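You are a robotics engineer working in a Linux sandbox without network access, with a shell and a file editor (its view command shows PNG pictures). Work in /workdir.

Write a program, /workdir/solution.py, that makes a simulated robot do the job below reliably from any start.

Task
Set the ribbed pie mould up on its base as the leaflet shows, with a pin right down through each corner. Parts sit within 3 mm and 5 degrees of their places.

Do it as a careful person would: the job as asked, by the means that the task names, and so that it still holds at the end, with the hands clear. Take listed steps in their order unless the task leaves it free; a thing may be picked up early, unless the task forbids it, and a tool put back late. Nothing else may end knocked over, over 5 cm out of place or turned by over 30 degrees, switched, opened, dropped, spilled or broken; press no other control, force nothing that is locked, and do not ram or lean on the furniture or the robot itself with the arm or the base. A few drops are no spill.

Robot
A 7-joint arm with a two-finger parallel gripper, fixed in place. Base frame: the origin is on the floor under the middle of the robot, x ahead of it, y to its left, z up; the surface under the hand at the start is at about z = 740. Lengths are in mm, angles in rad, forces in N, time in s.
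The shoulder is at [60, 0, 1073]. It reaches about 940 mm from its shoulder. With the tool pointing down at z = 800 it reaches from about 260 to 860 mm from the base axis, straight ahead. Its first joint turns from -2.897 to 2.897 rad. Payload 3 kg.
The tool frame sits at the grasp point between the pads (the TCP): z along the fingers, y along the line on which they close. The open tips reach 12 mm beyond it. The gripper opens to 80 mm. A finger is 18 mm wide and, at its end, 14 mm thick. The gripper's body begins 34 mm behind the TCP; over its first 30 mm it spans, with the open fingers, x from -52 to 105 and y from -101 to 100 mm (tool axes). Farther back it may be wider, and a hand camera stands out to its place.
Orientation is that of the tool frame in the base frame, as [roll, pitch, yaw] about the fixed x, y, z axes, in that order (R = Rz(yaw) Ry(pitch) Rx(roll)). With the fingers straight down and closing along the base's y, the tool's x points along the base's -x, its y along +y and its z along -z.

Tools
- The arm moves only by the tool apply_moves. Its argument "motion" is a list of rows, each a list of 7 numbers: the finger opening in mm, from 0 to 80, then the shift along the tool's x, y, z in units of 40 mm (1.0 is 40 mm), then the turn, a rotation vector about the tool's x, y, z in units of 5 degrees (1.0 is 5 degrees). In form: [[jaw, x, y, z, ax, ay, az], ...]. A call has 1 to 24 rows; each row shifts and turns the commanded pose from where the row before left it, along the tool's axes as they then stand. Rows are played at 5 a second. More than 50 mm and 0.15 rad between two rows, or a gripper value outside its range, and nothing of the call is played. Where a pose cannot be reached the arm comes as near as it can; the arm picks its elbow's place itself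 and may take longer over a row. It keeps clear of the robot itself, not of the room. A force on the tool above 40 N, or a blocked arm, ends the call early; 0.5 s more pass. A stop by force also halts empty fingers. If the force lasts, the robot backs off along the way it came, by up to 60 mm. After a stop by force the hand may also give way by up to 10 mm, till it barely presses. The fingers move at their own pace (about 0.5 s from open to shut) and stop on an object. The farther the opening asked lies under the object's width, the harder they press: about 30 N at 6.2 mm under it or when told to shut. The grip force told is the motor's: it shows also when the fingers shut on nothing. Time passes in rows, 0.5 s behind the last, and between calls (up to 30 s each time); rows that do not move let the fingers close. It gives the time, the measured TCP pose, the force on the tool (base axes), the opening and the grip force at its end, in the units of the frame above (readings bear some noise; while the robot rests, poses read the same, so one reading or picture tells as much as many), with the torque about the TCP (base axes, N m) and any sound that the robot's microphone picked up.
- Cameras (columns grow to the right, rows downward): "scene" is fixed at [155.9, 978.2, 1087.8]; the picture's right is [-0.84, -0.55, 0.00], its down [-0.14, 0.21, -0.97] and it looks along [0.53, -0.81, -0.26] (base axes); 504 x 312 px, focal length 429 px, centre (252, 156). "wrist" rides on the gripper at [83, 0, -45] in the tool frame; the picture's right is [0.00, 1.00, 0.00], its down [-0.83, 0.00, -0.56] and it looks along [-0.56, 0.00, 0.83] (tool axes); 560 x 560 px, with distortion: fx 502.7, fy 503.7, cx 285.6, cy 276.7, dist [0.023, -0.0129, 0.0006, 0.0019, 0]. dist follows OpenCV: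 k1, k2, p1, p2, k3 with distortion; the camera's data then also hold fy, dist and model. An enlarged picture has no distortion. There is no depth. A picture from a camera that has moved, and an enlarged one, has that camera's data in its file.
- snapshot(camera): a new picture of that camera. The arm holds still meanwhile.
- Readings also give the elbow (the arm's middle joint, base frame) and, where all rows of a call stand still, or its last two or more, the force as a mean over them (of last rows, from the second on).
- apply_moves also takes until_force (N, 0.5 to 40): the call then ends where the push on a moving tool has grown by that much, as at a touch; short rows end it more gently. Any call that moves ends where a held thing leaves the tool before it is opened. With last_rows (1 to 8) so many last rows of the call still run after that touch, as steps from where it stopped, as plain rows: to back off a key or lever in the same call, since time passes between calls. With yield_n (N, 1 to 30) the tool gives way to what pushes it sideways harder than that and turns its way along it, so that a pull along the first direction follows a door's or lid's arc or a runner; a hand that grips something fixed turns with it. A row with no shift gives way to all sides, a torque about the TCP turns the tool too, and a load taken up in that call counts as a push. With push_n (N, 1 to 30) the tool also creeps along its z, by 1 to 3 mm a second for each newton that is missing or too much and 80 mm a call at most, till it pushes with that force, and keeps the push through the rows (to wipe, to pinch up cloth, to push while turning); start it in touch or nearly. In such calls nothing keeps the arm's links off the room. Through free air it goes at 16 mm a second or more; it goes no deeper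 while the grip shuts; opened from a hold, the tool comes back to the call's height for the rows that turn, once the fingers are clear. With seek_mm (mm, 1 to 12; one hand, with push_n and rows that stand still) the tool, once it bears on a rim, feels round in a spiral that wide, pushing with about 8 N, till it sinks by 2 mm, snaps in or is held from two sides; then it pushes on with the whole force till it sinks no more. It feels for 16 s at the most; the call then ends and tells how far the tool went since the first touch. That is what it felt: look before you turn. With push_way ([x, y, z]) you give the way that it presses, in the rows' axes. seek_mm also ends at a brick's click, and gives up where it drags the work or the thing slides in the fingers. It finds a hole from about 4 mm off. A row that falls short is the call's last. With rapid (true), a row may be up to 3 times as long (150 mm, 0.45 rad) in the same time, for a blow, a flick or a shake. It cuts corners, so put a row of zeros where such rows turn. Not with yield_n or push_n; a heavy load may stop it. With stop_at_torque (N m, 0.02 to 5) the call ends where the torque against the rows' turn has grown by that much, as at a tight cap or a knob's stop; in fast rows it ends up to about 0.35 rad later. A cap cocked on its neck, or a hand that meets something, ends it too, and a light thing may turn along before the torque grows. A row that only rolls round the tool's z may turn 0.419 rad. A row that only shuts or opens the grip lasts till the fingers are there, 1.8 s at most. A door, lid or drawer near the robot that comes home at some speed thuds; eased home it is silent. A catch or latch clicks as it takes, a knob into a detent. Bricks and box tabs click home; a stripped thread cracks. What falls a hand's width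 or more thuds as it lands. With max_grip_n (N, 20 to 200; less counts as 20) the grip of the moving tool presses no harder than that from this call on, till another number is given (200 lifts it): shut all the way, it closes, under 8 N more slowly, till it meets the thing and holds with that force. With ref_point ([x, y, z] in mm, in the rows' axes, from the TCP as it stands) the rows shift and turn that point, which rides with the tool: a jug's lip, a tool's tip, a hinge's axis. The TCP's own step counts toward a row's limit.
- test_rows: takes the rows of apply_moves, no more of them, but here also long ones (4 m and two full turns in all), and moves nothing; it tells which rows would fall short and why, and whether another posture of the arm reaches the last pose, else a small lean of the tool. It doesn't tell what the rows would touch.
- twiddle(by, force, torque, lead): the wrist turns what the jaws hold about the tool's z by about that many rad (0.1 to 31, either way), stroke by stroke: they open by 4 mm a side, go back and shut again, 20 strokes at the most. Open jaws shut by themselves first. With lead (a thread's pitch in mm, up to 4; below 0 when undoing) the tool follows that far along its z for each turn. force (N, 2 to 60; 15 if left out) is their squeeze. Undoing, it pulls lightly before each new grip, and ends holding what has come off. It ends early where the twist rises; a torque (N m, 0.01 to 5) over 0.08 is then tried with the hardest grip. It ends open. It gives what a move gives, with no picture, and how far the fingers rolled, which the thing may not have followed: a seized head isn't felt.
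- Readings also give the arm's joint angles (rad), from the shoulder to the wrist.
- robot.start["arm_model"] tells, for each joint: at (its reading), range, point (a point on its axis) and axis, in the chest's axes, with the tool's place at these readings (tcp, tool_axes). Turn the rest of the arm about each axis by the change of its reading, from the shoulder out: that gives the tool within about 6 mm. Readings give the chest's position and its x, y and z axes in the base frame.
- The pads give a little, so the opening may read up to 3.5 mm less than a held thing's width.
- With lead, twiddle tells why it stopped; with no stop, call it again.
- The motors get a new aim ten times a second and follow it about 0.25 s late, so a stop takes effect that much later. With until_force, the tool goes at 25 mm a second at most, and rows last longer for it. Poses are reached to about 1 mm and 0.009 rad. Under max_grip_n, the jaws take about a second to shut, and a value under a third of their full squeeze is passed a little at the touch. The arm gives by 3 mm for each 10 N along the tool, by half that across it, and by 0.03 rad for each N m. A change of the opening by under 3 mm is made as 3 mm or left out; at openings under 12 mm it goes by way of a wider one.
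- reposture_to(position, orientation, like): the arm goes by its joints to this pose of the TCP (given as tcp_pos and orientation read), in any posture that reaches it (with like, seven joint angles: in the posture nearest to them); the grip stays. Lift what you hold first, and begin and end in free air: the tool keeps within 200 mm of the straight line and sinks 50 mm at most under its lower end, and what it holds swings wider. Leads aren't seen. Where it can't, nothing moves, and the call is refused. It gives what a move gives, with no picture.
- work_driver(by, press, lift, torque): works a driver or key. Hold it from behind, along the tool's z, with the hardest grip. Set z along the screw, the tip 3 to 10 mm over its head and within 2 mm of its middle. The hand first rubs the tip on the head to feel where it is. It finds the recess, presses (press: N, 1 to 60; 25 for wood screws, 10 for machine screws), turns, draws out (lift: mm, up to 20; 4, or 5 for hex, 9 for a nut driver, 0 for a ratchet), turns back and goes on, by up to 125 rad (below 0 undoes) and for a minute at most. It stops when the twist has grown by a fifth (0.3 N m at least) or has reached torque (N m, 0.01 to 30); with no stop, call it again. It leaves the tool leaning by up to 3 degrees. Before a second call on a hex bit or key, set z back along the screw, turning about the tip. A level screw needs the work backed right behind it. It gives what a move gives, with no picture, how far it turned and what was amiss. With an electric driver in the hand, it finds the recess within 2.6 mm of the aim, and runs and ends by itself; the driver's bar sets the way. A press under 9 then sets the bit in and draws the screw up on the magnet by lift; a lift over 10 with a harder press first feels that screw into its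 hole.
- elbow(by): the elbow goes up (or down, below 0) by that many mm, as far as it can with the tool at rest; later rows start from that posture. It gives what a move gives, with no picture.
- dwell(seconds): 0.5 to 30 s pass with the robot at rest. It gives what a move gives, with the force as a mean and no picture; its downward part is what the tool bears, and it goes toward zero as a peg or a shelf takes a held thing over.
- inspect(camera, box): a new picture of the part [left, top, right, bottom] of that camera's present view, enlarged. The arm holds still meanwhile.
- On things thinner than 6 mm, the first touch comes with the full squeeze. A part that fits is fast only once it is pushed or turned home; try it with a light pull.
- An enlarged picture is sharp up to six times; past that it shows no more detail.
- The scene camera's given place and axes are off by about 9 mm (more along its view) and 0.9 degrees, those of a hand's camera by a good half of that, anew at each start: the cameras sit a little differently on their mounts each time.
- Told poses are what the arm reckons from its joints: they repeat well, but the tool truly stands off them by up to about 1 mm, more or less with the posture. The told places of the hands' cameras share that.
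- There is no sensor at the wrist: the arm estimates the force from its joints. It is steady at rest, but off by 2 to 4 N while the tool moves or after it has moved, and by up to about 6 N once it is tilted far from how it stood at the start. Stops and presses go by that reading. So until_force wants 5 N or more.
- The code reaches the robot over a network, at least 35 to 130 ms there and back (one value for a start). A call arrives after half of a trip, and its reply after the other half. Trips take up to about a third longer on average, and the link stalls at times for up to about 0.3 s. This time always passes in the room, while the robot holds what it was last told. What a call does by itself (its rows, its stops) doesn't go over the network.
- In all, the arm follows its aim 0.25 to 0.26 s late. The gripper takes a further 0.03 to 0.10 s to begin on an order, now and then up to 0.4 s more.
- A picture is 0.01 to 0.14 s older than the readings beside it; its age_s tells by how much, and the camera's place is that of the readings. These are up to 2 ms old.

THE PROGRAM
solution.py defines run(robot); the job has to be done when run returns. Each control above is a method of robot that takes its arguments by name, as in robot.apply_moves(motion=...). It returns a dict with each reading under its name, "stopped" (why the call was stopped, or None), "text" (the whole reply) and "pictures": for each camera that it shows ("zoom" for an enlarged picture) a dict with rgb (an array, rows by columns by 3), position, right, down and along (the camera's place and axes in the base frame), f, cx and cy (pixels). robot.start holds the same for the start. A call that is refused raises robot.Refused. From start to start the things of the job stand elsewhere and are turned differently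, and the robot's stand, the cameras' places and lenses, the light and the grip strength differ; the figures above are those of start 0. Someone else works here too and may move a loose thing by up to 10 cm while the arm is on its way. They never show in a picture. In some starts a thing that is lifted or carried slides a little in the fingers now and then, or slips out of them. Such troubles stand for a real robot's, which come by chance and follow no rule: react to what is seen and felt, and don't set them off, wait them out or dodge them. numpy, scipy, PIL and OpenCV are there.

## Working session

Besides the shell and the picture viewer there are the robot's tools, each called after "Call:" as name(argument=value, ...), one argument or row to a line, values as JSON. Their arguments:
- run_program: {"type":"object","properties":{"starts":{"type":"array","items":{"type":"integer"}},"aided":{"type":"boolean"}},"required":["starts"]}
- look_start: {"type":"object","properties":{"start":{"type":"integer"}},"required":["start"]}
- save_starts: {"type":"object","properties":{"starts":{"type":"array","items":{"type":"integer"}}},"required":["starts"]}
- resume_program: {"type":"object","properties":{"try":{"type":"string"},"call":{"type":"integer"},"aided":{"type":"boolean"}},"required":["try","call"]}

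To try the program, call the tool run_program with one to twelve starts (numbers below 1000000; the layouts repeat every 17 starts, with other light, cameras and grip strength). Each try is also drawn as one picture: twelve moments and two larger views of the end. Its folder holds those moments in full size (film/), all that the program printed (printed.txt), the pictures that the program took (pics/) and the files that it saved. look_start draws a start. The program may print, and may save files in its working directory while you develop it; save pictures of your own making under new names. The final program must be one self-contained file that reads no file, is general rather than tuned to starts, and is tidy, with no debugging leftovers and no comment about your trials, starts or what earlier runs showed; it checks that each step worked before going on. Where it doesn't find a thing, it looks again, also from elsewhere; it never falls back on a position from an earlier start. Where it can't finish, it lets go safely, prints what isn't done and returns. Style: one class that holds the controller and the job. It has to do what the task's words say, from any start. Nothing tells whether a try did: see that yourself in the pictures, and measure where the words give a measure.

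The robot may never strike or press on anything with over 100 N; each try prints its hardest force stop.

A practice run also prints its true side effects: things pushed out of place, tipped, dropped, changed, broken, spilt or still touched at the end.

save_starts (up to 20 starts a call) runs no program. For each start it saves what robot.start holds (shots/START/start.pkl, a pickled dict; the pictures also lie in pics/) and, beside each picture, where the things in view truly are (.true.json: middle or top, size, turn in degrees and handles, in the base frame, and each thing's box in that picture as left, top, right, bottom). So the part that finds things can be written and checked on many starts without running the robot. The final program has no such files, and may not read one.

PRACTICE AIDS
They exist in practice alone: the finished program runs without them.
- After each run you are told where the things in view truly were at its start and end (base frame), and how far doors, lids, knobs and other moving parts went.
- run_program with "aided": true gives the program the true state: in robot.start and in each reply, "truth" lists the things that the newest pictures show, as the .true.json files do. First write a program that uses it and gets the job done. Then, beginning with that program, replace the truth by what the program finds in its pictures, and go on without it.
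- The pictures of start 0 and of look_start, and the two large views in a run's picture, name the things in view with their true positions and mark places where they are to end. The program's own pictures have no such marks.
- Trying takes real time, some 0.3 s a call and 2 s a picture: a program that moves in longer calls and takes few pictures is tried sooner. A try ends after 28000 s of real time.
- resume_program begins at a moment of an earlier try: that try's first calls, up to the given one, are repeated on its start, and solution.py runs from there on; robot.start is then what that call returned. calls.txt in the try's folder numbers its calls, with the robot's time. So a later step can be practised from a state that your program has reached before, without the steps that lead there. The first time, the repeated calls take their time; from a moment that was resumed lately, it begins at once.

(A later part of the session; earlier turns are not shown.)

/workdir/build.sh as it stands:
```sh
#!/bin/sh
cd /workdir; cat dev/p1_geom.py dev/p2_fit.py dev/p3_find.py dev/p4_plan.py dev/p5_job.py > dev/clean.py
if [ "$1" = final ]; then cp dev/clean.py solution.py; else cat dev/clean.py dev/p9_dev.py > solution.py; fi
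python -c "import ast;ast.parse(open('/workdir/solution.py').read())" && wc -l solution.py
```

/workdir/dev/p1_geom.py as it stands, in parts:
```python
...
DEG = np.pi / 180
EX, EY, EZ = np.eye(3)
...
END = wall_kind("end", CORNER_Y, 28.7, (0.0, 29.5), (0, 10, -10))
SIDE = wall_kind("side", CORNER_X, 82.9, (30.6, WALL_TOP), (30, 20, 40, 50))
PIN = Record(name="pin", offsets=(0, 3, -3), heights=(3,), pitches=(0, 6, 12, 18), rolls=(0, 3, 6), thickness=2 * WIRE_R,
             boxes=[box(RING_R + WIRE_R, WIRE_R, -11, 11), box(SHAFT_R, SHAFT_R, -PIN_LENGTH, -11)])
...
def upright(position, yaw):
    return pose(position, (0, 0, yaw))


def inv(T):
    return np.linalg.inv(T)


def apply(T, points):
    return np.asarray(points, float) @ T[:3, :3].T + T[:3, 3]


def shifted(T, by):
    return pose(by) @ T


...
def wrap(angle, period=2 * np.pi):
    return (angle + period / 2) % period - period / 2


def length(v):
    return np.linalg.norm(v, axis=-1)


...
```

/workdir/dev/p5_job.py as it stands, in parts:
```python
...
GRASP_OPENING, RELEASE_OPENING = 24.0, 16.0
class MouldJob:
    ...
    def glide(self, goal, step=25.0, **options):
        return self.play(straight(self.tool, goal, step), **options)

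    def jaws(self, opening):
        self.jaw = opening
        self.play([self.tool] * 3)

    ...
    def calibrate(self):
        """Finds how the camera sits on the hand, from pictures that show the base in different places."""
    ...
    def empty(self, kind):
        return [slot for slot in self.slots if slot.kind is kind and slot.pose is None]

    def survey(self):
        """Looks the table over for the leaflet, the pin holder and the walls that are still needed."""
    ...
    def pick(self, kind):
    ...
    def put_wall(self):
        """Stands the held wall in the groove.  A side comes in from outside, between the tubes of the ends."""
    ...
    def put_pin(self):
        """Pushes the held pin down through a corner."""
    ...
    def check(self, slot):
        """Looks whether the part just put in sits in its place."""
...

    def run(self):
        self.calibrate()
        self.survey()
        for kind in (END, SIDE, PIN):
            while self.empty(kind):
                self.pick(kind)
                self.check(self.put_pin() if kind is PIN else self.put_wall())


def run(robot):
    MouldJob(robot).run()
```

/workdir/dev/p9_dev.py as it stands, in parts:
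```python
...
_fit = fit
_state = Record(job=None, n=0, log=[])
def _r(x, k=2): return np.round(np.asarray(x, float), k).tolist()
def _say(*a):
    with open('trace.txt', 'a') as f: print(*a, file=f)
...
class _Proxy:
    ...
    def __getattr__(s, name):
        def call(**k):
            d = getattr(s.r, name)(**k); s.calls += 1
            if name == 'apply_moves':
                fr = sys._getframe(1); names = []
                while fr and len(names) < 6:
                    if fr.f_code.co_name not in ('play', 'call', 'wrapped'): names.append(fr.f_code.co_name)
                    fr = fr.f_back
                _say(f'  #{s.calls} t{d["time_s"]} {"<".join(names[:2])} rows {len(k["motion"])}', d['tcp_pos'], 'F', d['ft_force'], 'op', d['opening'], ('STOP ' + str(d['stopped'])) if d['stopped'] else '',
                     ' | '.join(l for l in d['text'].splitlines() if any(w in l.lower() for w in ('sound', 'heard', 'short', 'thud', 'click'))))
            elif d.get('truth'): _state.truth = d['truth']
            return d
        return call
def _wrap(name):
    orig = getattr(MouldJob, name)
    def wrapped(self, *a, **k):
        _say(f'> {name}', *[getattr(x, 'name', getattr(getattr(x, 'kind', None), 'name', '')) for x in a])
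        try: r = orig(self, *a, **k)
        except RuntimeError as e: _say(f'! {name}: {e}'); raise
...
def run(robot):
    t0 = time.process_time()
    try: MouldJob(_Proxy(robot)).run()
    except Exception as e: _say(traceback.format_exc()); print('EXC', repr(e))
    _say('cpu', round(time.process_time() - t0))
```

Call:
run_program(
  starts=[0],
)

```text
start 0: the program ran to its end; ended at 446 s after 278 calls; force stops 0; side effects: none; picture: runs/010_start0/film.png
truly, at the start (base frame, mm): mould base middle [560.0, 241.0, 744.0], turned -21.0 degrees; mould end middle [440.0, 73.0, 771.0], turned -92.0 degrees; mould side middle [533.0, 512.0, 771.0], turned -56.0 degrees; mould end middle [580.0, 19.0, 771.0], turned -94.0 degrees; mould side middle [705.0, 503.0, 771.0], turned -89.0 degrees; brass ring pin middle [675.0, 61.0, 790.0], turned -77.0 degrees; brass ring pin middle [686.0, 18.0, 790.0], turned -77.0 degrees; brass ring pin middle [695.0, -26.0, 790.0], turned -77.0 degrees; brass ring pin middle [706.0, -70.0, 790.0], turned -77.0 degrees
truly, at the end (base frame, mm): mould base middle [560.0, 241.0, 744.0], turned -21.0 degrees; mould end middle [476.0, 274.0, 774.0], turned 68.0 degrees; mould side middle [574.0, 275.0, 774.0], turned -21.0 degrees; mould end middle [644.0, 209.0, 774.0], turned 69.0 degrees; mould side middle [547.0, 208.0, 774.0], turned -21.0 degrees; brass ring pin middle [490.0, 307.0, 787.0], turned 159.0 degrees; brass ring pin middle [463.0, 241.0, 787.0], turned 159.0 degrees; brass ring pin middle [658.0, 243.0, 787.0], turned -21.0 degrees; brass ring pin middle [631.0, 176.0, 787.0], turned -21.0 degrees; pin holder middle [689.0, -4.0, 758.0], turned -77.0 degrees; leaflet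 middle [884.0, 286.0, 873.0], turned -99.0 degrees
```

View /workdir/runs/010_start0/film.png

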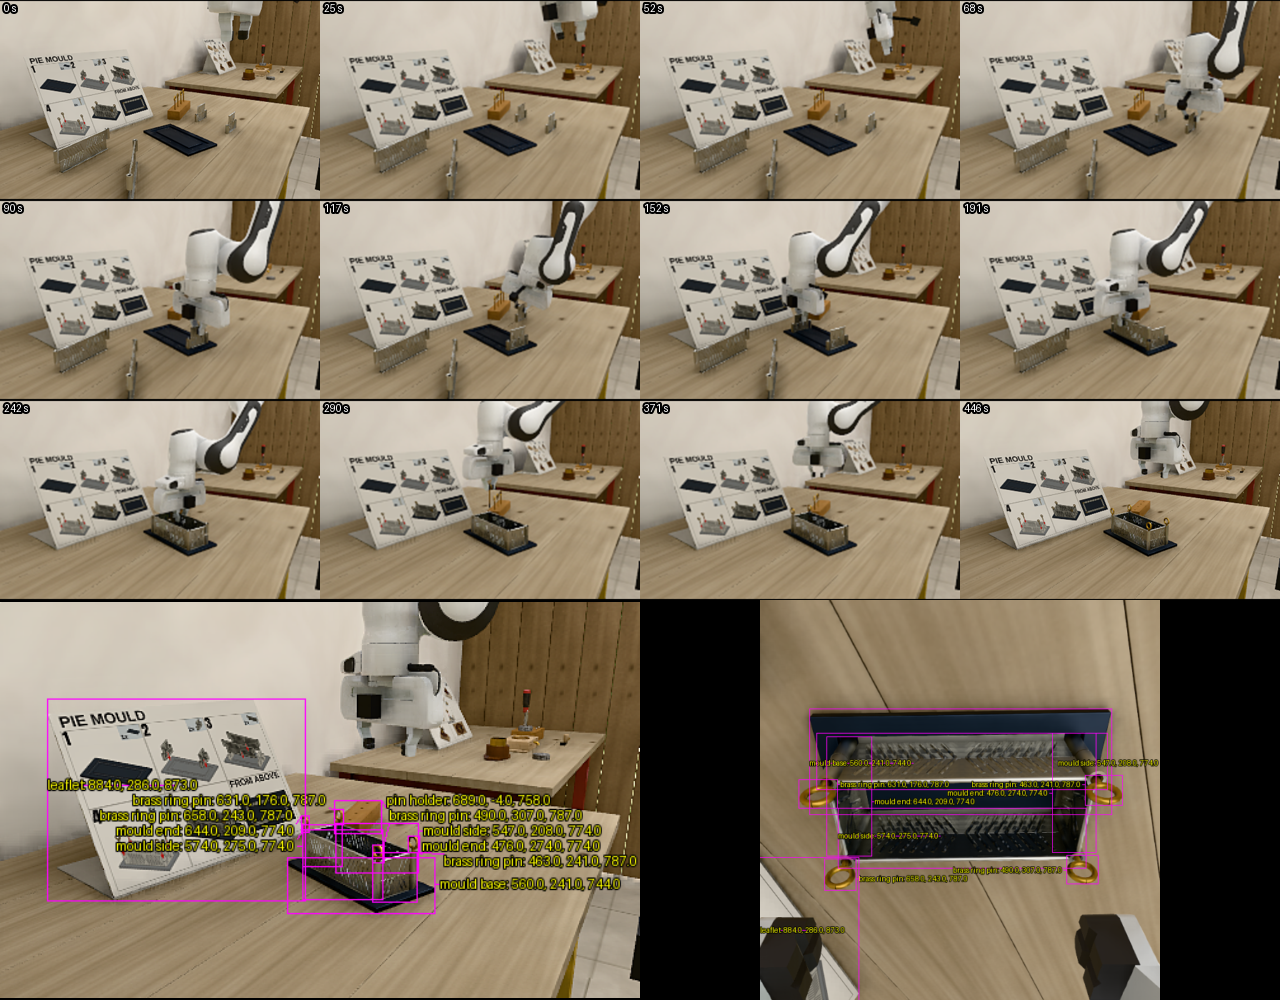

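```bash
cd /workdir; ls runs/010_start0 | head -20; grep -v '^  #' runs/010_start0/trace.txt | grep -v '  look' | cut -c1-150 | head -150
```

```text
calls.txt
film
film.png
fit_002.jpg
fit_019.jpg
fit_020.jpg
fit_021.jpg
fit_022.jpg
fit_023.jpg
fit_024.jpg
fit_026.jpg
fit_027.jpg
fit_028.jpg
fit_029.jpg
fit_030.jpg
fit_031.jpg
fit_032.jpg
fit_034.jpg
fit_035.jpg
fit_036.jpg
> calibrate
   fit whole_base v2 box_outline sup 1.00 n 166 d [-5.61, -5.57, -14.32] [0.0, 0.0, -0.01] doubt [0.15, 0.13, 0.33]
  mount [5.76, -4.09, -16.42] [0.07, -0.03, 0.58] base [560.64, 241.6, 738.33] 158.97
> survey
  loose [('pin', [707.0, -71.0, 821.0]), ('pin', [697.0, -28.0, 821.0]), ('pin', [687.0, 16.0, 821.0]), ('pin', [676.0, 60.0, 821.0]), ('end', [581.0,
> pick end
> review end
> plan_grip end
  grip [441.0, 73.0, 738.0] [0.0, 0.0, 50.0] lean [0.0, -0.0, 0.0] reach 23.61
  loose [('pin', [706.0, -70.0, 821.0]), ('pin', [696.0, -26.0, 821.0]), ('pin', [686.0, 18.0, 821.0]), ('pin', [676.0, 62.0, 821.0]), ('end', [581.0,
> plan_grip end
  grip [441.0, 74.0, 738.0] [0.0, 0.0, 50.0] lean [0.0, -0.0, 0.0] reach 23.04
   fit remeasure v19 wall_outline sup 0.66 n 305 d [-0.22, 0.25, 0.44] [0.0, 0.0, 0.19] doubt [0.14, 0.04, 0.31]
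   fit remeasure v20 wall_outline sup 0.68 n 279 d [-0.1, 0.26, 0.01] [0.0, 0.0, -0.01] doubt [0.13, 0.03, 0.19]
   fit remeasure v21 wall_outline sup 0.70 n 235 d [-0.19, -0.03, 0.16] [0.0, 0.0, 0.02] doubt [0.13, 0.03, 0.14]
   settled [[-0.23, 0.37, -0.23]]
> put_wall
   fit measure v22 wall_outline sup 0.80 n 173 d [0.74, 0.36, 0.23] [0.21, -0.07, 0.03] doubt [0.22, 0.08, 0.27]
   fit track_base v22 mould_outline sup 1.00 n 83 d [0.37, 0.32, 0.03] [0.0, 0.0, -0.03] doubt [0.09, 0.13, 0.22]
   fit measure v23 wall_outline sup 0.73 n 171 d [0.1, 0.23, -0.27] [0.05, -0.02, 0.57] doubt [0.25, 0.09, 0.32]
   fit track_base v23 mould_outline sup 1.00 n 59 d [0.06, 0.24, -0.2] [0.0, 0.0, -0.01] doubt [0.08, 0.16, 0.17]
   settled [[0.3, -0.71, 0.27], [0.24, -0.68, 0.38]]
   height 8.32 xy [-0.5, 0.55]
   height 0.82 xy [-0.28, -0.01]
> release
> check end
   fit track_base v24 mould_outline sup 1.00 n 166 d [-0.14, -0.35, -0.0] [0.0, 0.0, 0.05] doubt [0.09, 0.08, 0.18]
   fit check v24 wall_outline sup 0.76 n 243 d [-0.18, -0.66, 0.7] [-0.07, -0.14, -0.54] doubt [0.55, 0.34, 0.94]
  seat [-0.41, 0.18, 0.7] -0.54 tilt [0.07, 0.14]
> pick end
> review end
> plan_grip end
  grip [581.0, 19.0, 738.0] [0.0, 0.0, 50.0] lean [-15.0, -0.0, 0.0] reach 162.45
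  loose [('pin', [706.0, -71.0, 821.0]), ('pin', [696.0, -27.0, 821.0]), ('pin', [686.0, 17.0, 821.0]), ('pin', [676.0, 60.0, 821.0]), ('end', [580.0,
> plan_grip end
  grip [580.0, 19.0, 738.0] [0.0, 0.0, 50.0] lean [15.0, -0.0, 0.0] reach 38.01
   fit remeasure v26 wall_outline sup 0.68 n 268 d [0.12, -0.73, 0.44] [0.0, 0.0, 0.12] doubt [0.12, 0.06, 0.25]
   fit remeasure v27 wall_outline sup 0.70 n 257 d [0.63, 0.01, 0.05] [0.0, 0.0, 0.02] doubt [0.11, 0.04, 0.15]
   fit remeasure v28 wall_outline sup 0.74 n 231 d [-0.22, -0.09, 0.1] [0.0, 0.0, -0.03] doubt [0.12, 0.03, 0.12]
   settled [[0.47, 0.23, -0.61]]
> put_wall
   fit measure v29 wall_outline sup 0.68 n 171 d [0.47, 0.76, 0.55] [0.36, -0.03, 0.51] doubt [0.29, 0.11, 0.33]
   fit track_base v29 mould_outline sup 0.99 n 80 d [0.16, 0.15, -0.25] [0.0, 0.0, -0.01] doubt [0.1, 0.12, 0.21]
   fit measure v30 wall_outline sup 0.72 n 172 d [0.13, 0.41, -0.2] [-0.07, -0.05, 0.03] doubt [0.31, 0.09, 0.31]
   fit track_base v30 mould_outline sup 1.00 n 63 d [0.04, -0.17, -0.05] [0.0, 0.0, -0.02] doubt [0.08, 0.15, 0.15]
   settled [[0.06, 0.14, -0.23], [-0.04, 0.17, 0.01]]
   height 7.89 xy [0.05, -0.15]
   height 5.19 xy [0.65, -0.47]
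   fit measure v31 wall_outline sup 0.74 n 171 d [0.23, -0.22, 0.05] [0.1, -0.04, 0.09] doubt [0.31, 0.1, 0.31]
   fit track_base v31 mould_outline sup 1.00 n 63 d [0.17, 0.26, -0.01] [0.0, 0.0, -0.0] doubt [0.08, 0.15, 0.15]
   settled [[0.01, -0.33, 0.37], [-0.05, -0.3, 0.31]]
   height 8.34 xy [-0.09, 0.3]
   height 0.94 xy [0.06, 0.92]
> release
> check end
   fit track_base v32 mould_outline sup 0.84 n 399 d [-0.6, -0.16, 0.56] [0.0, 0.0, 0.04] doubt [0.07, 0.07, 0.17]
   fit check v32 wall_outline sup 0.73 n 243 d [-0.4, -0.27, 0.32] [-0.0, -0.49, -0.42] doubt [0.52, 0.33, 0.89]
  seat [-0.52, 0.4, 0.32] -0.42 tilt [0.0, 0.49]
> pick side
> review side
> plan_grip side
  grip [533.0, 512.0, 738.0] [-30.0, 0.0, 50.0] lean [0.0, -0.0, 0.0] reach 107.23
  loose [('pin', [706.0, -71.0, 821.0]), ('pin', [696.0, -27.0, 821.0]), ('pin', [686.0, 17.0, 821.0]), ('pin', [676.0, 60.0, 821.0]), ('side', [532.0
> plan_grip side
  grip [532.0, 512.0, 738.0] [-30.0, 0.0, 50.0] lean [0.0, -0.0, 0.0] reach 107.84
   fit remeasure v34 wall_outline sup 0.51 n 465 d [1.06, 0.27, 0.52] [0.0, 0.0, -0.07] doubt [0.06, 0.04, 0.09]
   fit remeasure v35 wall_outline sup 0.59 n 253 d [0.03, -0.42, -0.72] [0.0, 0.0, 0.15] doubt [0.14, 0.06, 0.29]
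   fit remeasure v36 wall_outline sup 0.67 n 213 d [0.09, -0.1, 0.32] [0.0, 0.0, 0.05] doubt [0.12, 0.05, 0.15]
   settled [[-0.24, -0.04, -0.64]]
> put_wall
   fit measure v37 wall_outline sup 0.81 n 173 d [0.16, 0.55, -0.43] [0.11, -0.15, 0.33] doubt [0.16, 0.11, 0.31]
   fit track_base v37 mould_outline sup 0.79 n 332 d [0.02, -0.13, -0.36] [0.0, 0.0, -0.09] doubt [0.05, 0.05, 0.1]
   fit measure v38 wall_outline sup 0.74 n 175 d [-0.17, 0.31, 0.34] [0.36, -0.01, -0.36] doubt [0.2, 0.11, 0.32]
   fit track_base v38 mould_outline sup 0.83 n 141 d [-0.29, 0.45, -0.21] [0.0, 0.0, 0.05] doubt [0.08, 0.14, 0.21]
   settled [[0.17, 0.29, -0.64], [0.32, 0.68, -0.16]]
   settled [[-0.12, 0.17, -0.22], [-0.03, 0.39, -0.1]]
   height 7.84 xy [0.17, -0.24]
   height 0.54 xy [0.1, 0.08]
> release
> check side
   fit track_base v39 mould_outline sup 0.53 n 630 d [0.56, -0.59, 0.38] [0.0, 0.0, 0.07] doubt [0.05, 0.06, 0.13]
   fit check v39 wall_outline sup 0.60 n 327 d [0.36, -0.29, 0.59] [-0.02, -0.11, 0.06] doubt [0.26, 0.31, 0.17]
  seat [-0.4, -0.54, 0.59] 0.06 tilt [-0.11, 0.02]
> pick side
> review side
> plan_grip side
  grip [705.0, 504.0, 738.0] [-30.0, 0.0, 50.0] lean [-10.0, -0.0, 0.0] reach 23.53
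  loose [('pin', [706.0, -71.0, 821.0]), ('pin', [696.0, -27.0, 821.0]), ('pin', [686.0, 17.0, 821.0]), ('pin', [676.0, 60.0, 821.0]), ('side', [705.0
> plan_grip side
  grip [705.0, 504.0, 738.0] [-30.0, 0.0, 50.0] lean [-10.0, -0.0, 0.0] reach 23.93
   fit remeasure v41 wall_outline sup 0.62 n 414 d [1.17, -0.24, 0.5] [0.0, 0.0, 0.1] doubt [0.06, 0.04, 0.09]
   fit remeasure v42 wall_outline sup 0.50 n 263 d [-0.01, -0.44, -0.38] [0.0, 0.0, 0.28] doubt [0.14, 0.09, 0.29]
   fit remeasure v43 wall_outline sup 0.64 n 214 d [0.05, -0.17, -0.07] [0.0, 0.0, 0.06] doubt [0.12, 0.07, 0.14]
   settled [[-0.46, -0.16, -0.57]]
> put_wall
   fit measure v44 wall_outline sup 0.79 n 173 d [-0.23, 0.04, -0.19] [0.02, -0.18, -0.18] doubt [0.18, 0.24, 0.31]
   fit track_base v44 mould_outline sup 0.67 n 339 d [-0.41, 0.29, -0.22] [0.0, 0.0, -0.17] doubt [0.05, 0.05, 0.08]
   fit measure v45 wall_outline sup 0.80 n 175 d [0.52, 0.69, 0.07] [0.11, -0.05, 0.42] doubt [0.16, 0.12, 0.3]
   fit track_base v45 mould_outline sup 0.88 n 124 d [0.15, 0.29, 0.36] [0.0, 0.0, 0.12] doubt [0.13, 0.12, 0.23]
   settled [[-0.72, 0.27, 0.35], [-0.66, 0.43, -0.18]]
   settled [[0.13, 0.53, -0.64], [0.06, 0.35, -1.53]]
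   height 6.92 xy [0.07, -0.44]
   height -0.07 xy [0.33, 0.07]
> release
> check side
   fit track_base v46 mould_outline sup 0.44 n 721 d [0.08, -0.23, -0.05] [0.0, 0.0, 0.06] doubt [0.05, 0.07, 0.11]
   fit check v46 wall_outline sup 0.61 n 351 d [0.7, -0.51, 0.45] [-0.01, -0.0, -0.17] doubt [0.2, 0.25, 0.15]
  seat [0.55, -0.26, 0.45] -0.17 tilt [-0.0, 0.01]
> pick pin
> review pin
   fit pins_in v47 ring_outline sup 0.53 n 62 d [1.85, -1.53, 0.02] [0.0, 0.0, 0.53] doubt [0.26, 0.41, 0.48]
   fit pins_in v47 ring_outline sup 0.73 n 62 d [1.89, -0.33, -0.04] [0.0, 0.0, -0.4] doubt [0.17, 0.4, 0.48]
   fit pins_in v47 ring_outline sup 0.60 n 62 d [1.73, -1.49, 0.06] [0.0, 0.0, 1.08] doubt [0.18, 0.4, 0.48]
   fit pins_in v47 ring_outline sup 0.69 n 62 d [1.75, -0.29, -0.01] [0.0, 0.0, -0.21] doubt [0.24, 0.4, 0.48]
  loose [('pin', [705.0, -69.0, 821.0]), ('pin', [695.0, -25.0, 821.0]), ('pin', [685.0, 18.0, 821.0]), ('pin', [675.0, 62.0, 821.0])] leaflet True
> plan_grip pin
  grip [705.0, -69.0, 821.0] [0.0, 0.0, 3.0] lean [0.0, -0.0, 0.0] reach 154.31
   fit remeasure v48 box_outline sup 0.60 n 103 d [-0.55, 0.49, 1.69] [0.0, 0.0, 0.05] doubt [0.2, 0.08, 0.51]
   fit remeasure v49 box_outline sup 0.81 n 85 d [0.17, 0.36, -0.75] [0.0, 0.0, 0.05] doubt [0.17, 0.07, 0.27]
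   fit remeasure v50 box_outline sup 0.89 n 43 d [0.17, 0.09, -0.72] [0.0, 0.0, -0.05] doubt [0.16, 0.13, 0.26]
   settled [[-0.12, -0.24, -0.53]]
> put_pin
   fit measure v51 shaft_outline sup 0.67 n 81 d [0.01, -0.4, -0.06] [0.14, -0.02, 0.0] doubt [0.47, 0.16, 0.66]
   fit track_base v51 mould_outline sup 0.55 n 603 d [0.09, -0.03, -0.48] [0.0, 0.0, 0.13] doubt [0.09, 0.07, 0.15]
   fit measure v52 shaft_outline sup 0.65 n 81 d [0.09, 0.29, -0.01] [0.26, -0.34, 0.0] doubt [0.47, 0.17, 0.66]
   fit track_base v52 mould_outline sup 0.58 n 471 d [0.15, 0.26, -0.17] [0.0, 0.0, -0.01] doubt [0.09, 0.08, 0.14]
   fit put_pin v52 mouth_outline sup 0.85 n 87 d [0.86, -0.02, 0.03] [0.0, 0.0, 0.0] doubt [0.21, 0.06, 0.29]
   settled [[-0.6, -0.02, -0.1]]
   height 66.7 xy [0.61, -0.02]
   height 5.6 xy [-0.29, -0.47]
   height 0.5 xy [-0.49, -1.08]
> release
> check pin
   fit track_base v53 mould_outline sup 0.55 n 842 d [0.04, -0.55, 0.49] [0.0, 0.0, -0.11] doubt [0.04, 0.07, 0.09]
   fit check v53 ring_outline sup 0.68 n 62 d [0.81, -0.13, 0.89] [0.0, 0.0, -0.44] doubt [0.34, 0.46, 0.68]
  seat [1.67, -0.15, 0.89] -0.44 tilt [0.0, 0.0]
> pick pin
> review pin
   fit pins_in v54 ring_outline sup 0.00 n 62 d [0.01, -0.01, 0.0] [0.0, 0.0, 0.01] doubt [2.98, 1.98, 0.5]
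   fit pins_in v54 ring_outline sup 0.65 n 62 d [1.88, -1.63, 0.04] [0.0, 0.0, -0.01] doubt [0.18, 0.41, 0.48]
   fit pins_in v54 ring_outline sup 0.61 n 62 d [1.89, -1.55, 0.06] [0.0, 0.0, 0.55] doubt [0.18, 0.41, 0.48]
   fit pins_in v54 ring_outline sup 0.53 n 62 d [2.01, -1.57, 0.08] [0.0, 0.0, -0.81] doubt [0.25, 0.41, 0.48]
  loose [('pin', [695.0, -25.0, 821.0]), ('pin', [685.0, 19.0, 821.0]), ('pin', [675.0, 63.0, 821.0])] leaflet True
> plan_grip pin
  grip [695.0, -25.0, 821.0] [0.0, 0.0, 3.0] lean [0.0, -0.0, 0.0] reach 167.56
   fit remeasure v55 box_outline sup 0.57 n 108 d [-0.57, 0.49, 1.44] [0.0, 0.0, 0.05] doubt [0.17, 0.07, 0.44]
   fit remeasure v56 box_outline sup 0.76 n 96 d [-0.03, 0.33, -0.66] [0.0, 0.0, -0.05] doubt [0.1, 0.05, 0.19]
   fit remeasure v57 box_outline sup 0.90 n 61 d [0.06, 0.01, -0.26] [0.0, 0.0, -0.02] doubt [0.08, 0.07, 0.18]
   settled [[0.02, -0.15, 0.02]]
> put_pin
```

```bash
cd /workdir; python - <<'E'
s=open('dev/p5_job.py').read()
a=s.index('    def run(self):'); b=s.index('def run(robot)')
s=s[:a]+'''    def run(self):
        self.calibrate()
        self.survey()
        setbacks = 0
        for kind in (END, SIDE, PIN):
            while self.empty(kind) and setbacks < 4:
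                try:
                    self.pick(kind)
                    self.check(self.put_pin() if kind is PIN else self.put_wall())
                except RuntimeError as trouble:
                    print(trouble)
                    setbacks += 1
                    if self.held:
                        return
                    self.jaws(GRASP_OPENING)
                    self.glide(shifted(self.tool, max(0, self.table + 140 - self.tool[2, 3]) * EZ))


'''+s[b:]
open('dev/p5_job.py','w').write(s)
s=open('dev/p9_dev.py').read()
s=s.replace("            elif d.get('truth'): _state.truth = d['truth']\n","""            elif d.get('truth'):
                _state.truth = d['truth']
                for x in d['truth']:
                    old = _state.seen.setdefault(x['name'], [])
                    if all(length(np.array(x['centre']) - o) > 4 for o in old):
                        old.append(np.array(x['centre']))
                        if x['centre'][2] < 800 and (s.calls > 45 or len(old) > {'brass ring pin': 4, 'mould end': 2, 'mould side': 2}.get(x['name'], 1)): _say('  TRUTH', x['name'], x['centre'], x['yaw'], x['tilt'])
""").replace("n=0, log=[])","n=0, seen={})")
s=s.replace("    _say('cpu',","""    tr = getattr(_state, 'truth', None) or []
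    b = [x for x in tr if x['name'] == 'mould base']
    if b:
        B = upright(np.array(b[0]['centre']) - (0, 0, 4), b[0]['yaw'] * DEG); out = []
        for name, want, yaw in (('mould end', (90, 0, 34), 90), ('mould side', (0, 36, 34), 0), ('brass ring pin', (90, 36, 47), 0)):
            for x in tr:
                if x['name'] == name: out.append((length(np.abs(apply(inv(B), x['centre'])) - want), abs(wrap(x['yaw'] - b[0]['yaw'] - yaw, 180)), x['tilt']))
        good = sum(e < 2.5 and a < 4 and t < 4 for e, a, t in out)
        msg = f'SCORE {good}/8 worst {_r(np.max(out, 0), 1) if out else None}'; _say(msg); print(msg)
    _say('cpu',""")
open('dev/p9_dev.py','w').write(s)
E
./build.sh; tail -3 runs/010_start0/trace.txt
```

```text
1240 solution.py
   fit check v74 ring_outline sup 0.56 n 62 d [-0.21, -0.02, -1.12] [0.0, 0.0, -3.94] doubt [0.28, 0.49, 0.49]
  seat [-0.72, -0.44, -1.12] -3.94 tilt [0.0, 0.0]
cpu 36
```

Call:
run_program(
  starts=[1,2,3,4,5,6,7,8],
  aided=true,
)

```text
start 1: the program ran to its end; ended at 111 s after 83 calls; force stops 0; side effects: pm end0 is still touched; picture: runs/011_start1/film.png
truly, at the start (base frame, mm): mould base middle [619.0, 313.0, 744.0], turned -155.0 degrees; mould end middle [695.0, 57.0, 771.0], turned -92.0 degrees; mould side middle [533.0, 570.0, 771.0], turned -88.0 degrees; mould end middle [556.0, 115.0, 771.0], turned -51.0 degrees; mould side middle [677.0, 538.0, 771.0], turned -85.0 degrees; brass ring pin middle [810.0, 168.0, 790.0], turned -77.0 degrees; brass ring pin middle [821.0, 124.0, 790.0], turned -77.0 degrees; brass ring pin middle [830.0, 80.0, 790.0], turned -77.0 degrees; brass ring pin middle [841.0, 36.0, 790.0], turned -77.0 degrees
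truly, at the end (base frame, mm): mould base middle [619.0, 313.0, 744.0], turned -155.0 degrees; mould end middle [537.0, 277.0, 783.0], turned -65.0 degrees; mould side middle [533.0, 570.0, 771.0], turned -88.0 degrees; mould end middle [556.0, 115.0, 771.0], turned -51.0 degrees; mould side middle [677.0, 538.0, 771.0], turned -85.0 degrees; brass ring pin middle [810.0, 168.0, 790.0], turned -77.0 degrees; brass ring pin middle [821.0, 124.0, 790.0], turned -77.0 degrees; brass ring pin middle [830.0, 80.0, 790.0], turned -77.0 degrees; brass ring pin middle [841.0, 36.0, 790.0], turned -77.0 degrees; pin holder middle [825.0, 101.0, 758.0], turned -77.0 degrees
the end did not go into the groove
SCORE 0/8 worst [308.9, 78.0, 2.0]

start 2: the program ran to its end; ended at 414 s after 270 calls; force stops 0; side effects: none; picture: runs/011_start2/film.png
truly, at the start (base frame, mm): mould base middle [620.0, 324.0, 744.0], turned 177.0 degrees; mould end middle [536.0, 180.0, 771.0], turned -123.0 degrees; mould side middle [455.0, 500.0, 771.0], turned -54.0 degrees; mould end middle [555.0, 60.0, 771.0], turned -64.0 degrees; mould side middle [683.0, 592.0, 771.0], turned -113.0 degrees; brass ring pin middle [676.0, 153.0, 790.0], turned -78.0 degrees; brass ring pin middle [686.0, 109.0, 790.0], turned -78.0 degrees; brass ring pin middle [695.0, 65.0, 790.0], turned -78.0 degrees; brass ring pin middle [706.0, 22.0, 790.0], turned -78.0 degrees; pin holder middle [690.0, 86.0, 758.0], turned -78.0 degrees
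truly, at the end (base frame, mm): mould base middle [620.0, 324.0, 744.0], turned 177.0 degrees; mould end middle [530.0, 329.0, 774.0], turned -94.0 degrees; mould side middle [623.0, 360.0, 774.0], turned -3.0 degrees; mould end middle [710.0, 319.0, 774.0], turned 86.0 degrees; mould side middle [618.0, 288.0, 774.0], turned -3.0 degrees; brass ring pin middle [528.0, 293.0, 787.0], turned -3.0 degrees; brass ring pin middle [712.0, 356.0, 787.0], turned -3.0 degrees; brass ring pin middle [533.0, 365.0, 787.0], turned -3.0 degrees; brass ring pin middle [707.0, 283.0, 787.0], turned -3.0 degrees; pin holder middle [690.0, 88.0, 758.0], turned -78.0 degrees; leaflet middle [943.0, 361.0, 873.0], turned -102.0 degrees
SCORE 8/8 worst [1.1, 1.0, 2.0]

start 3: the program ran to its end; ended at 143 s after 103 calls; force stops 0; side effects: none; picture: runs/011_start3/film.png
truly, at the start (base frame, mm): mould base middle [556.0, 213.0, 744.0], turned 155.0 degrees; mould end middle [524.0, 46.0, 771.0], turned -84.0 degrees; mould side middle [616.0, 490.0, 771.0], turned -96.0 degrees; mould end middle [471.0, -18.0, 771.0], turned -73.0 degrees; mould side middle [766.0, 329.0, 771.0], turned -70.0 degrees; brass ring pin middle [676.0, 16.0, 790.0], turned -64.0 degrees; brass ring pin middle [696.0, -25.0, 790.0], turned -64.0 degrees; brass ring pin middle [715.0, -66.0, 790.0], turned -64.0 degrees; brass ring pin middle [735.0, -106.0, 790.0], turned -64.0 degrees
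truly, at the end (base frame, mm): mould base middle [556.0, 213.0, 744.0], turned 155.0 degrees; mould end middle [476.0, 251.0, 774.0], turned -115.0 degrees; mould side middle [616.0, 490.0, 771.0], turned -96.0 degrees; mould end middle [638.0, 174.0, 774.0], turned -115.0 degrees; mould side middle [766.0, 329.0, 771.0], turned -70.0 degrees; brass ring pin middle [676.0, 16.0, 790.0], turned -64.0 degrees; brass ring pin middle [696.0, -25.0, 790.0], turned -64.0 degrees; brass ring pin middle [715.0, -66.0, 790.0], turned -64.0 degrees; brass ring pin middle [735.0, -106.0, 790.0], turned -64.0 degrees; leaflet middle [984.0, 259.0, 873.0], turned -98.0 degrees
the end is not where it was
EXC Refused('row 1 steps farther than a row can; nothing moved')
SCORE 2/8 worst [272.7, 71.0, 2.0]

start 4: the program ran to its end; ended at 859 s after 656 calls; force stops 0; side effects: none; picture: runs/011_start4/film.png
truly, at the start (base frame, mm): mould base middle [584.0, 276.0, 744.0], turned 6.0 degrees; mould end middle [522.0, 141.0, 771.0], turned -127.0 degrees; mould side middle [548.0, 518.0, 771.0], turned -58.0 degrees; mould end middle [589.0, 58.0, 771.0], turned -89.0 degrees; mould side middle [708.0, 552.0, 771.0], turned -64.0 degrees; brass ring pin middle [669.0, 99.0, 790.0], turned -70.0 degrees
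truly, at the end (base frame, mm): mould base middle [584.0, 276.0, 744.0], turned 6.0 degrees; mould end middle [495.0, 265.0, 774.0], turned -83.0 degrees; mould side middle [589.0, 240.0, 774.0], turned -173.0 degrees; mould end middle [674.0, 287.0, 774.0], turned -84.0 degrees; mould side middle [686.0, 540.0, 746.0], turned -63.0 degrees; brass ring pin middle [669.0, 99.0, 790.0], turned -70.0 degrees
the side slipped out of the fingers
no standing side was found
no standing side was found
no standing side was found
SCORE 3/8 worst [253.1, 76.0, 90.0]

start 5: the program ran to its end; ended at 292 s after 197 calls; force stops 0; side effects: pm pin3 is still touched; picture: runs/011_start5/film.png
truly, at the start (base frame, mm): mould base middle [542.0, 292.0, 744.0], turned 134.0 degrees; mould end middle [502.0, 79.0, 771.0], turned -98.0 degrees; mould side middle [557.0, 590.0, 771.0], turned -105.0 degrees; mould end middle [647.0, 69.0, 771.0], turned -86.0 degrees; mould side middle [645.0, 601.0, 771.0], turned -84.0 degrees; brass ring pin middle [779.0, 129.0, 790.0], turned -117.0 degrees; brass ring pin middle [759.0, 89.0, 790.0], turned -117.0 degrees; brass ring pin middle [738.0, 49.0, 790.0], turned -117.0 degrees; brass ring pin middle [718.0, 9.0, 790.0], turned -117.0 degrees; pin holder middle [747.0, 69.0, 758.0], turned -117.0 degrees
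truly, at the end (base frame, mm): mould base middle [542.0, 292.0, 744.0], turned 134.0 degrees; mould end middle [605.0, 227.0, 774.0], turned -135.0 degrees; mould side middle [568.0, 317.0, 774.0], turned -46.0 degrees; mould end middle [481.0, 358.0, 774.0], turned -136.0 degrees; mould side middle [517.0, 266.0, 774.0], turned -47.0 degrees; brass ring pin middle [779.0, 129.0, 790.0], turned -118.0 degrees; brass ring pin middle [759.0, 89.0, 790.0], turned -118.0 degrees; brass ring pin middle [738.0, 50.0, 790.0], turned -118.0 degrees; brass ring pin middle [495.0, 263.0, 952.0], turned -149.0 degrees; pin holder middle [747.0, 69.0, 758.0], turned -118.0 degrees
the base is no longer where it was
SCORE 4/8 worst [220.4, 77.0, 15.0]

start 6: the program ran to its end; ended at 250 s after 181 calls; force stops 0; side effects: pm side0 is still touched; picture: runs/011_start6/film.png
truly, at the start (base frame, mm): mould base middle [593.0, 174.0, 744.0], turned 88.0 degrees; mould end middle [730.0, -53.0, 771.0], turned -83.0 degrees; mould side middle [610.0, 406.0, 771.0], turned -72.0 degrees; mould end middle [672.0, -43.0, 771.0], turned -83.0 degrees; mould side middle [785.0, 356.0, 771.0], turned -129.0 degrees; brass ring pin middle [853.0, 110.0, 790.0], turned -114.0 degrees; brass ring pin middle [835.0, 68.0, 790.0], turned -114.0 degrees; brass ring pin middle [817.0, 27.0, 790.0], turned -114.0 degrees; brass ring pin middle [799.0, -14.0, 790.0], turned -114.0 degrees
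truly, at the end (base frame, mm): mould base middle [593.0, 174.0, 744.0], turned 88.0 degrees; mould end middle [595.0, 265.0, 774.0], turned 178.0 degrees; mould side middle [629.0, 173.0, 782.0], turned -91.0 degrees; mould end middle [590.0, 84.0, 774.0], turned -2.0 degrees; mould side middle [785.0, 356.0, 771.0], turned -129.0 degrees; brass ring pin middle [853.0, 110.0, 790.0], turned -114.0 degrees; brass ring pin middle [835.0, 68.0, 790.0], turned -114.0 degrees; brass ring pin middle [817.0, 27.0, 790.0], turned -114.0 degrees; pin holder middle [825.0, 47.0, 758.0], turned -114.0 degrees; leaflet middle [1023.0, 135.0, 873.0], turned -92.0 degrees
the side did not go into the groove
SCORE 2/8 worst [240.7, 37.0, 2.0]

start 7: the program ran to its end; ended at 498 s after 328 calls; force stops 0; side effects: none; picture: runs/011_start7/film.png
truly, at the start (base frame, mm): mould base middle [636.0, 259.0, 744.0], turned 58.0 degrees; mould end middle [465.0, 40.0, 771.0], turned -117.0 degrees; mould side middle [585.0, 528.0, 771.0], turned -105.0 degrees; mould end middle [628.0, 24.0, 771.0], turned -92.0 degrees; mould side middle [691.0, 543.0, 771.0], turned -113.0 degrees; brass ring pin middle [768.0, 62.0, 790.0], turned -94.0 degrees; brass ring pin middle [765.0, 17.0, 790.0], turned -94.0 degrees; brass ring pin middle [761.0, -28.0, 790.0], turned -94.0 degrees; brass ring pin middle [759.0, -72.0, 790.0], turned -94.0 degrees
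truly, at the end (base frame, mm): mould base middle [636.0, 259.0, 744.0], turned 58.0 degrees; mould end middle [685.0, 335.0, 774.0], turned -31.0 degrees; mould side middle [668.0, 241.0, 774.0], turned -122.0 degrees; mould end middle [590.0, 183.0, 774.0], turned -32.0 degrees; mould side middle [607.0, 278.0, 774.0], turned -122.0 degrees; brass ring pin middle [621.0, 164.0, 787.0], turned -121.0 degrees; brass ring pin middle [716.0, 317.0, 787.0], turned -125.0 degrees; brass ring pin middle [559.0, 201.0, 787.0], turned -122.0 degrees; brass ring pin middle [654.0, 354.0, 787.0], turned -122.0 degrees; pin holder middle [762.0, -6.0, 758.0], turned -94.0 degrees; leaflet middle [985.0, 300.0, 873.0], turned -88.0 degrees
the end slipped out of the fingers
SCORE 8/8 worst [2.2, 3.0, 1.0]

start 8: the program ran to its end; ended at 457 s after 298 calls; force stops 0; side effects: none; picture: runs/011_start8/film.png
truly, at the start (base frame, mm): mould base middle [698.0, 116.0, 744.0], turned -21.0 degrees; mould end middle [428.0, 34.0, 771.0], turned -103.0 degrees; mould side middle [561.0, 373.0, 771.0], turned -86.0 degrees; mould end middle [515.0, -53.0, 771.0], turned -98.0 degrees; mould side middle [640.0, 419.0, 771.0], turned -82.0 degrees; brass ring pin middle [712.0, -43.0, 790.0], turned -86.0 degrees; brass ring pin middle [716.0, -88.0, 790.0], turned -86.0 degrees; brass ring pin middle [718.0, -133.0, 790.0], turned -86.0 degrees; brass ring pin middle [722.0, -177.0, 790.0], turned -86.0 degrees; pin holder middle [716.0, -111.0, 758.0], turned -86.0 degrees
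truly, at the end (base frame, mm): mould base middle [698.0, 116.0, 744.0], turned -21.0 degrees; mould end middle [782.0, 84.0, 774.0], turned -111.0 degrees; mould side middle [712.0, 149.0, 774.0], turned -21.0 degrees; mould end middle [614.0, 148.0, 774.0], turned -112.0 degrees; mould side middle [685.0, 82.0, 774.0], turned 159.0 degrees; brass ring pin middle [795.0, 117.0, 787.0], turned 159.0 degrees; brass ring pin middle [627.0, 182.0, 787.0], turned -21.0 degrees; brass ring pin middle [769.0, 50.0, 787.0], turned -22.0 degrees; brass ring pin middle [601.0, 114.0, 787.0], turned -22.0 degrees; pin holder middle [716.0, -110.0, 758.0], turned -86.0 degrees; leaflet middle [959.0, 136.0, 873.0], turned -88.0 degrees
the side slipped out of the fingers
SCORE 8/8 worst [1.3, 1.0, 2.0]
```

```bash
cd /workdir; for s in 4 7 8; do echo "=== $s"; grep -B5 -A8 -m1 'slipped' runs/011_start$s/trace.txt | cut -c1-260; grep TRUTH runs/011_start$s/trace.txt | head -12; done
```

```text
=== 4
  #137 t196.2 settle<settle rows 3 [721.6, 522.4, 787.5] F [1.0, -0.1, -0.9] op 24.3  
   settled [[-0.44, 0.23, -0.12]]
  #138 t197.6 jaws<pick rows 3 [721.7, 522.4, 787.1] F [0.7, -2.2, -0.6] op 3.5  
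  #139 t199.0 glide<pick rows 4 [707.8, 515.8, 819.0] F [2.5, -2.3, -3.8] op 3.5  
  #140 t200.1 glide<pick rows 2 [688.5, 506.7, 864.1] F [2.7, -1.3, -2.1] op 0.0 STOP stopped in row 2: the held thing left the tool; the commanded pose is now the measured one 
! pick: the side slipped out of the fingers
  #141 t201.5 jaws<run rows 3 [688.7, 506.6, 864.1] F [2.7, -1.3, -2.0] op 24.0  
  #142 t202.3 glide<run rows 1 [688.5, 506.5, 878.1] F [2.2, -0.7, -0.5] op 24.0  
> pick side
> review side
> survey
  #143 t207.4 travel<sweep rows 22 [132.0, 393.0, 1071.9] F [1.7, 0.0, -0.5] op 80.0  
  TRUTH mould side [686.0, 540.0, 746.0] -63.0 90
  look v43 #144
  TRUTH mould end [495.0, 266.0, 785.0] -84.0 0
  TRUTH mould end [495.0, 265.0, 774.0] -83.0 0
  TRUTH mould end [675.0, 286.0, 785.0] -84.0 0
  TRUTH mould end [674.0, 286.0, 774.0] -84.0 0
  TRUTH mould side [591.0, 226.0, 786.0] -174.0 0
  TRUTH mould side [589.0, 240.0, 774.0] -173.0 0
  TRUTH mould side [686.0, 540.0, 746.0] -63.0 90
=== 7
   fit remeasure v28 wall_outline sup 0.70 n 268 d [-0.14, 0.02, -0.28] [0.0, 0.0, -0.01] doubt [0.11, 0.03, 0.13]
  #72 t106.3 settle<settle rows 3 [464.9, 39.2, 791.7] F [1.3, 0.0, 2.5] op 23.9  
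   settled [[0.29, -0.34, 0.5]]
  #73 t107.7 jaws<pick rows 3 [464.9, 39.2, 791.8] F [1.2, 0.0, 2.5] op 3.4  
  #74 t109.3 glide<pick rows 4 [465.0, 39.2, 826.7] F [2.5, 0.4, 1.2] op 0.0 STOP stopped in row 4: the held thing left the tool; the commanded pose is now the measured one 
! pick: the end slipped out of the fingers
  #75 t110.7 jaws<run rows 3 [465.1, 39.2, 826.7] F [2.3, 0.6, 1.2] op 23.9  
  #76 t111.9 glide<run rows 3 [464.6, 39.4, 880.8] F [0.7, -1.0, 0.5] op 23.9  
> pick end
> review end
> survey
  #77 t116.1 travel<sweep rows 17 [154.4, 388.4, 1072.7] F [1.8, 1.4, 2.2] op 80.2  
  look v29 #78
  #79 t119.0 travel<sweep rows 7 [357.0, 269.2, 1072.9] F [1.8, -1.1, 2.4] op 80.2  
  TRUTH mould end [587.0, 182.0, 784.0] -32.0 0
  TRUTH mould end [589.0, 182.0, 774.0] -32.0 0
  TRUTH mould end [683.0, 336.0, 784.0] -32.0 0
  TRUTH mould end [684.0, 335.0, 774.0] -31.0 0
  TRUTH mould side [680.0, 232.0, 786.0] -122.0 0
  TRUTH mould side [667.0, 239.0, 774.0] -122.0 0
  TRUTH mould side [593.0, 285.0, 785.0] -122.0 0
  TRUTH mould side [606.0, 277.0, 774.0] -122.0 0
  TRUTH brass ring pin [653.0, 354.0, 787.0] -122.0 1
  TRUTH brass ring pin [560.0, 202.0, 787.0] -122.0 1
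  TRUTH brass ring pin [715.0, 318.0, 787.0] -125.0 1
  TRUTH brass ring pin [621.0, 164.0, 787.0] -121.0 0
=== 8
  #102 t140.1 jaws<pick rows 3 [645.8, 388.2, 789.7] F [1.4, -1.2, 0.7] op 3.4  
  #103 t141.5 glide<pick rows 4 [645.8, 387.8, 825.0] F [0.5, -1.4, -1.9] op 3.4  
  #104 t142.5 glide<pick rows 2 [645.6, 388.0, 875.3] F [0.4, -1.6, -1.2] op 3.4  
> put_wall
  #105 t144.4 travel<hover rows 9 [733.7, 195.7, 875.0] F [0.2, -0.6, -0.6] op 0.0 STOP stopped in row 7: the held thing left the tool; the commanded pose is now the measured one 
! put_wall: the side slipped out of the fingers
  #106 t145.8 jaws<run rows 3 [733.7, 195.4, 875.0] F [0.4, -1.1, -0.1] op 23.9  
  #107 t146.6 glide<run rows 1 [733.7, 195.4, 879.2] F [0.4, -1.4, 0.6] op 23.9  
> pick side
> review side
> plan_grip side
  grip [561.0, 373.0, 739.0] [-30.0, 0.0, 50.0] lean [0.0, -0.0, 0.0] reach 188.45
  #108 t151.3 travel<look_at rows 20 [529.6, 349.4, 1027.5] F [1.8, -1.6, 1.0] op 79.8  
  TRUTH mould side [690.0, 265.0, 771.0] -45.0 0
  TRUTH mould end [781.0, 83.0, 785.0] -111.0 1
  TRUTH mould end [782.0, 83.0, 774.0] -111.0 0
  TRUTH mould end [614.0, 149.0, 785.0] -111.0 0
  TRUTH mould end [614.0, 148.0, 774.0] -111.0 0
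  TRUTH mould side [690.0, 265.0, 771.0] -45.0 0
  TRUTH mould side [717.0, 163.0, 785.0] -21.0 0
  TRUTH mould side [711.0, 149.0, 774.0] -21.0 0
  TRUTH mould side [680.0, 69.0, 786.0] 159.0 0
  TRUTH mould side [685.0, 82.0, 774.0] 159.0 0
  TRUTH brass ring pin [601.0, 115.0, 787.0] -22.0 1
  TRUTH brass ring pin [770.0, 50.0, 787.0] -22.0 1
  TRUTH brass ring pin [627.0, 181.0, 787.0] -21.0 1
```

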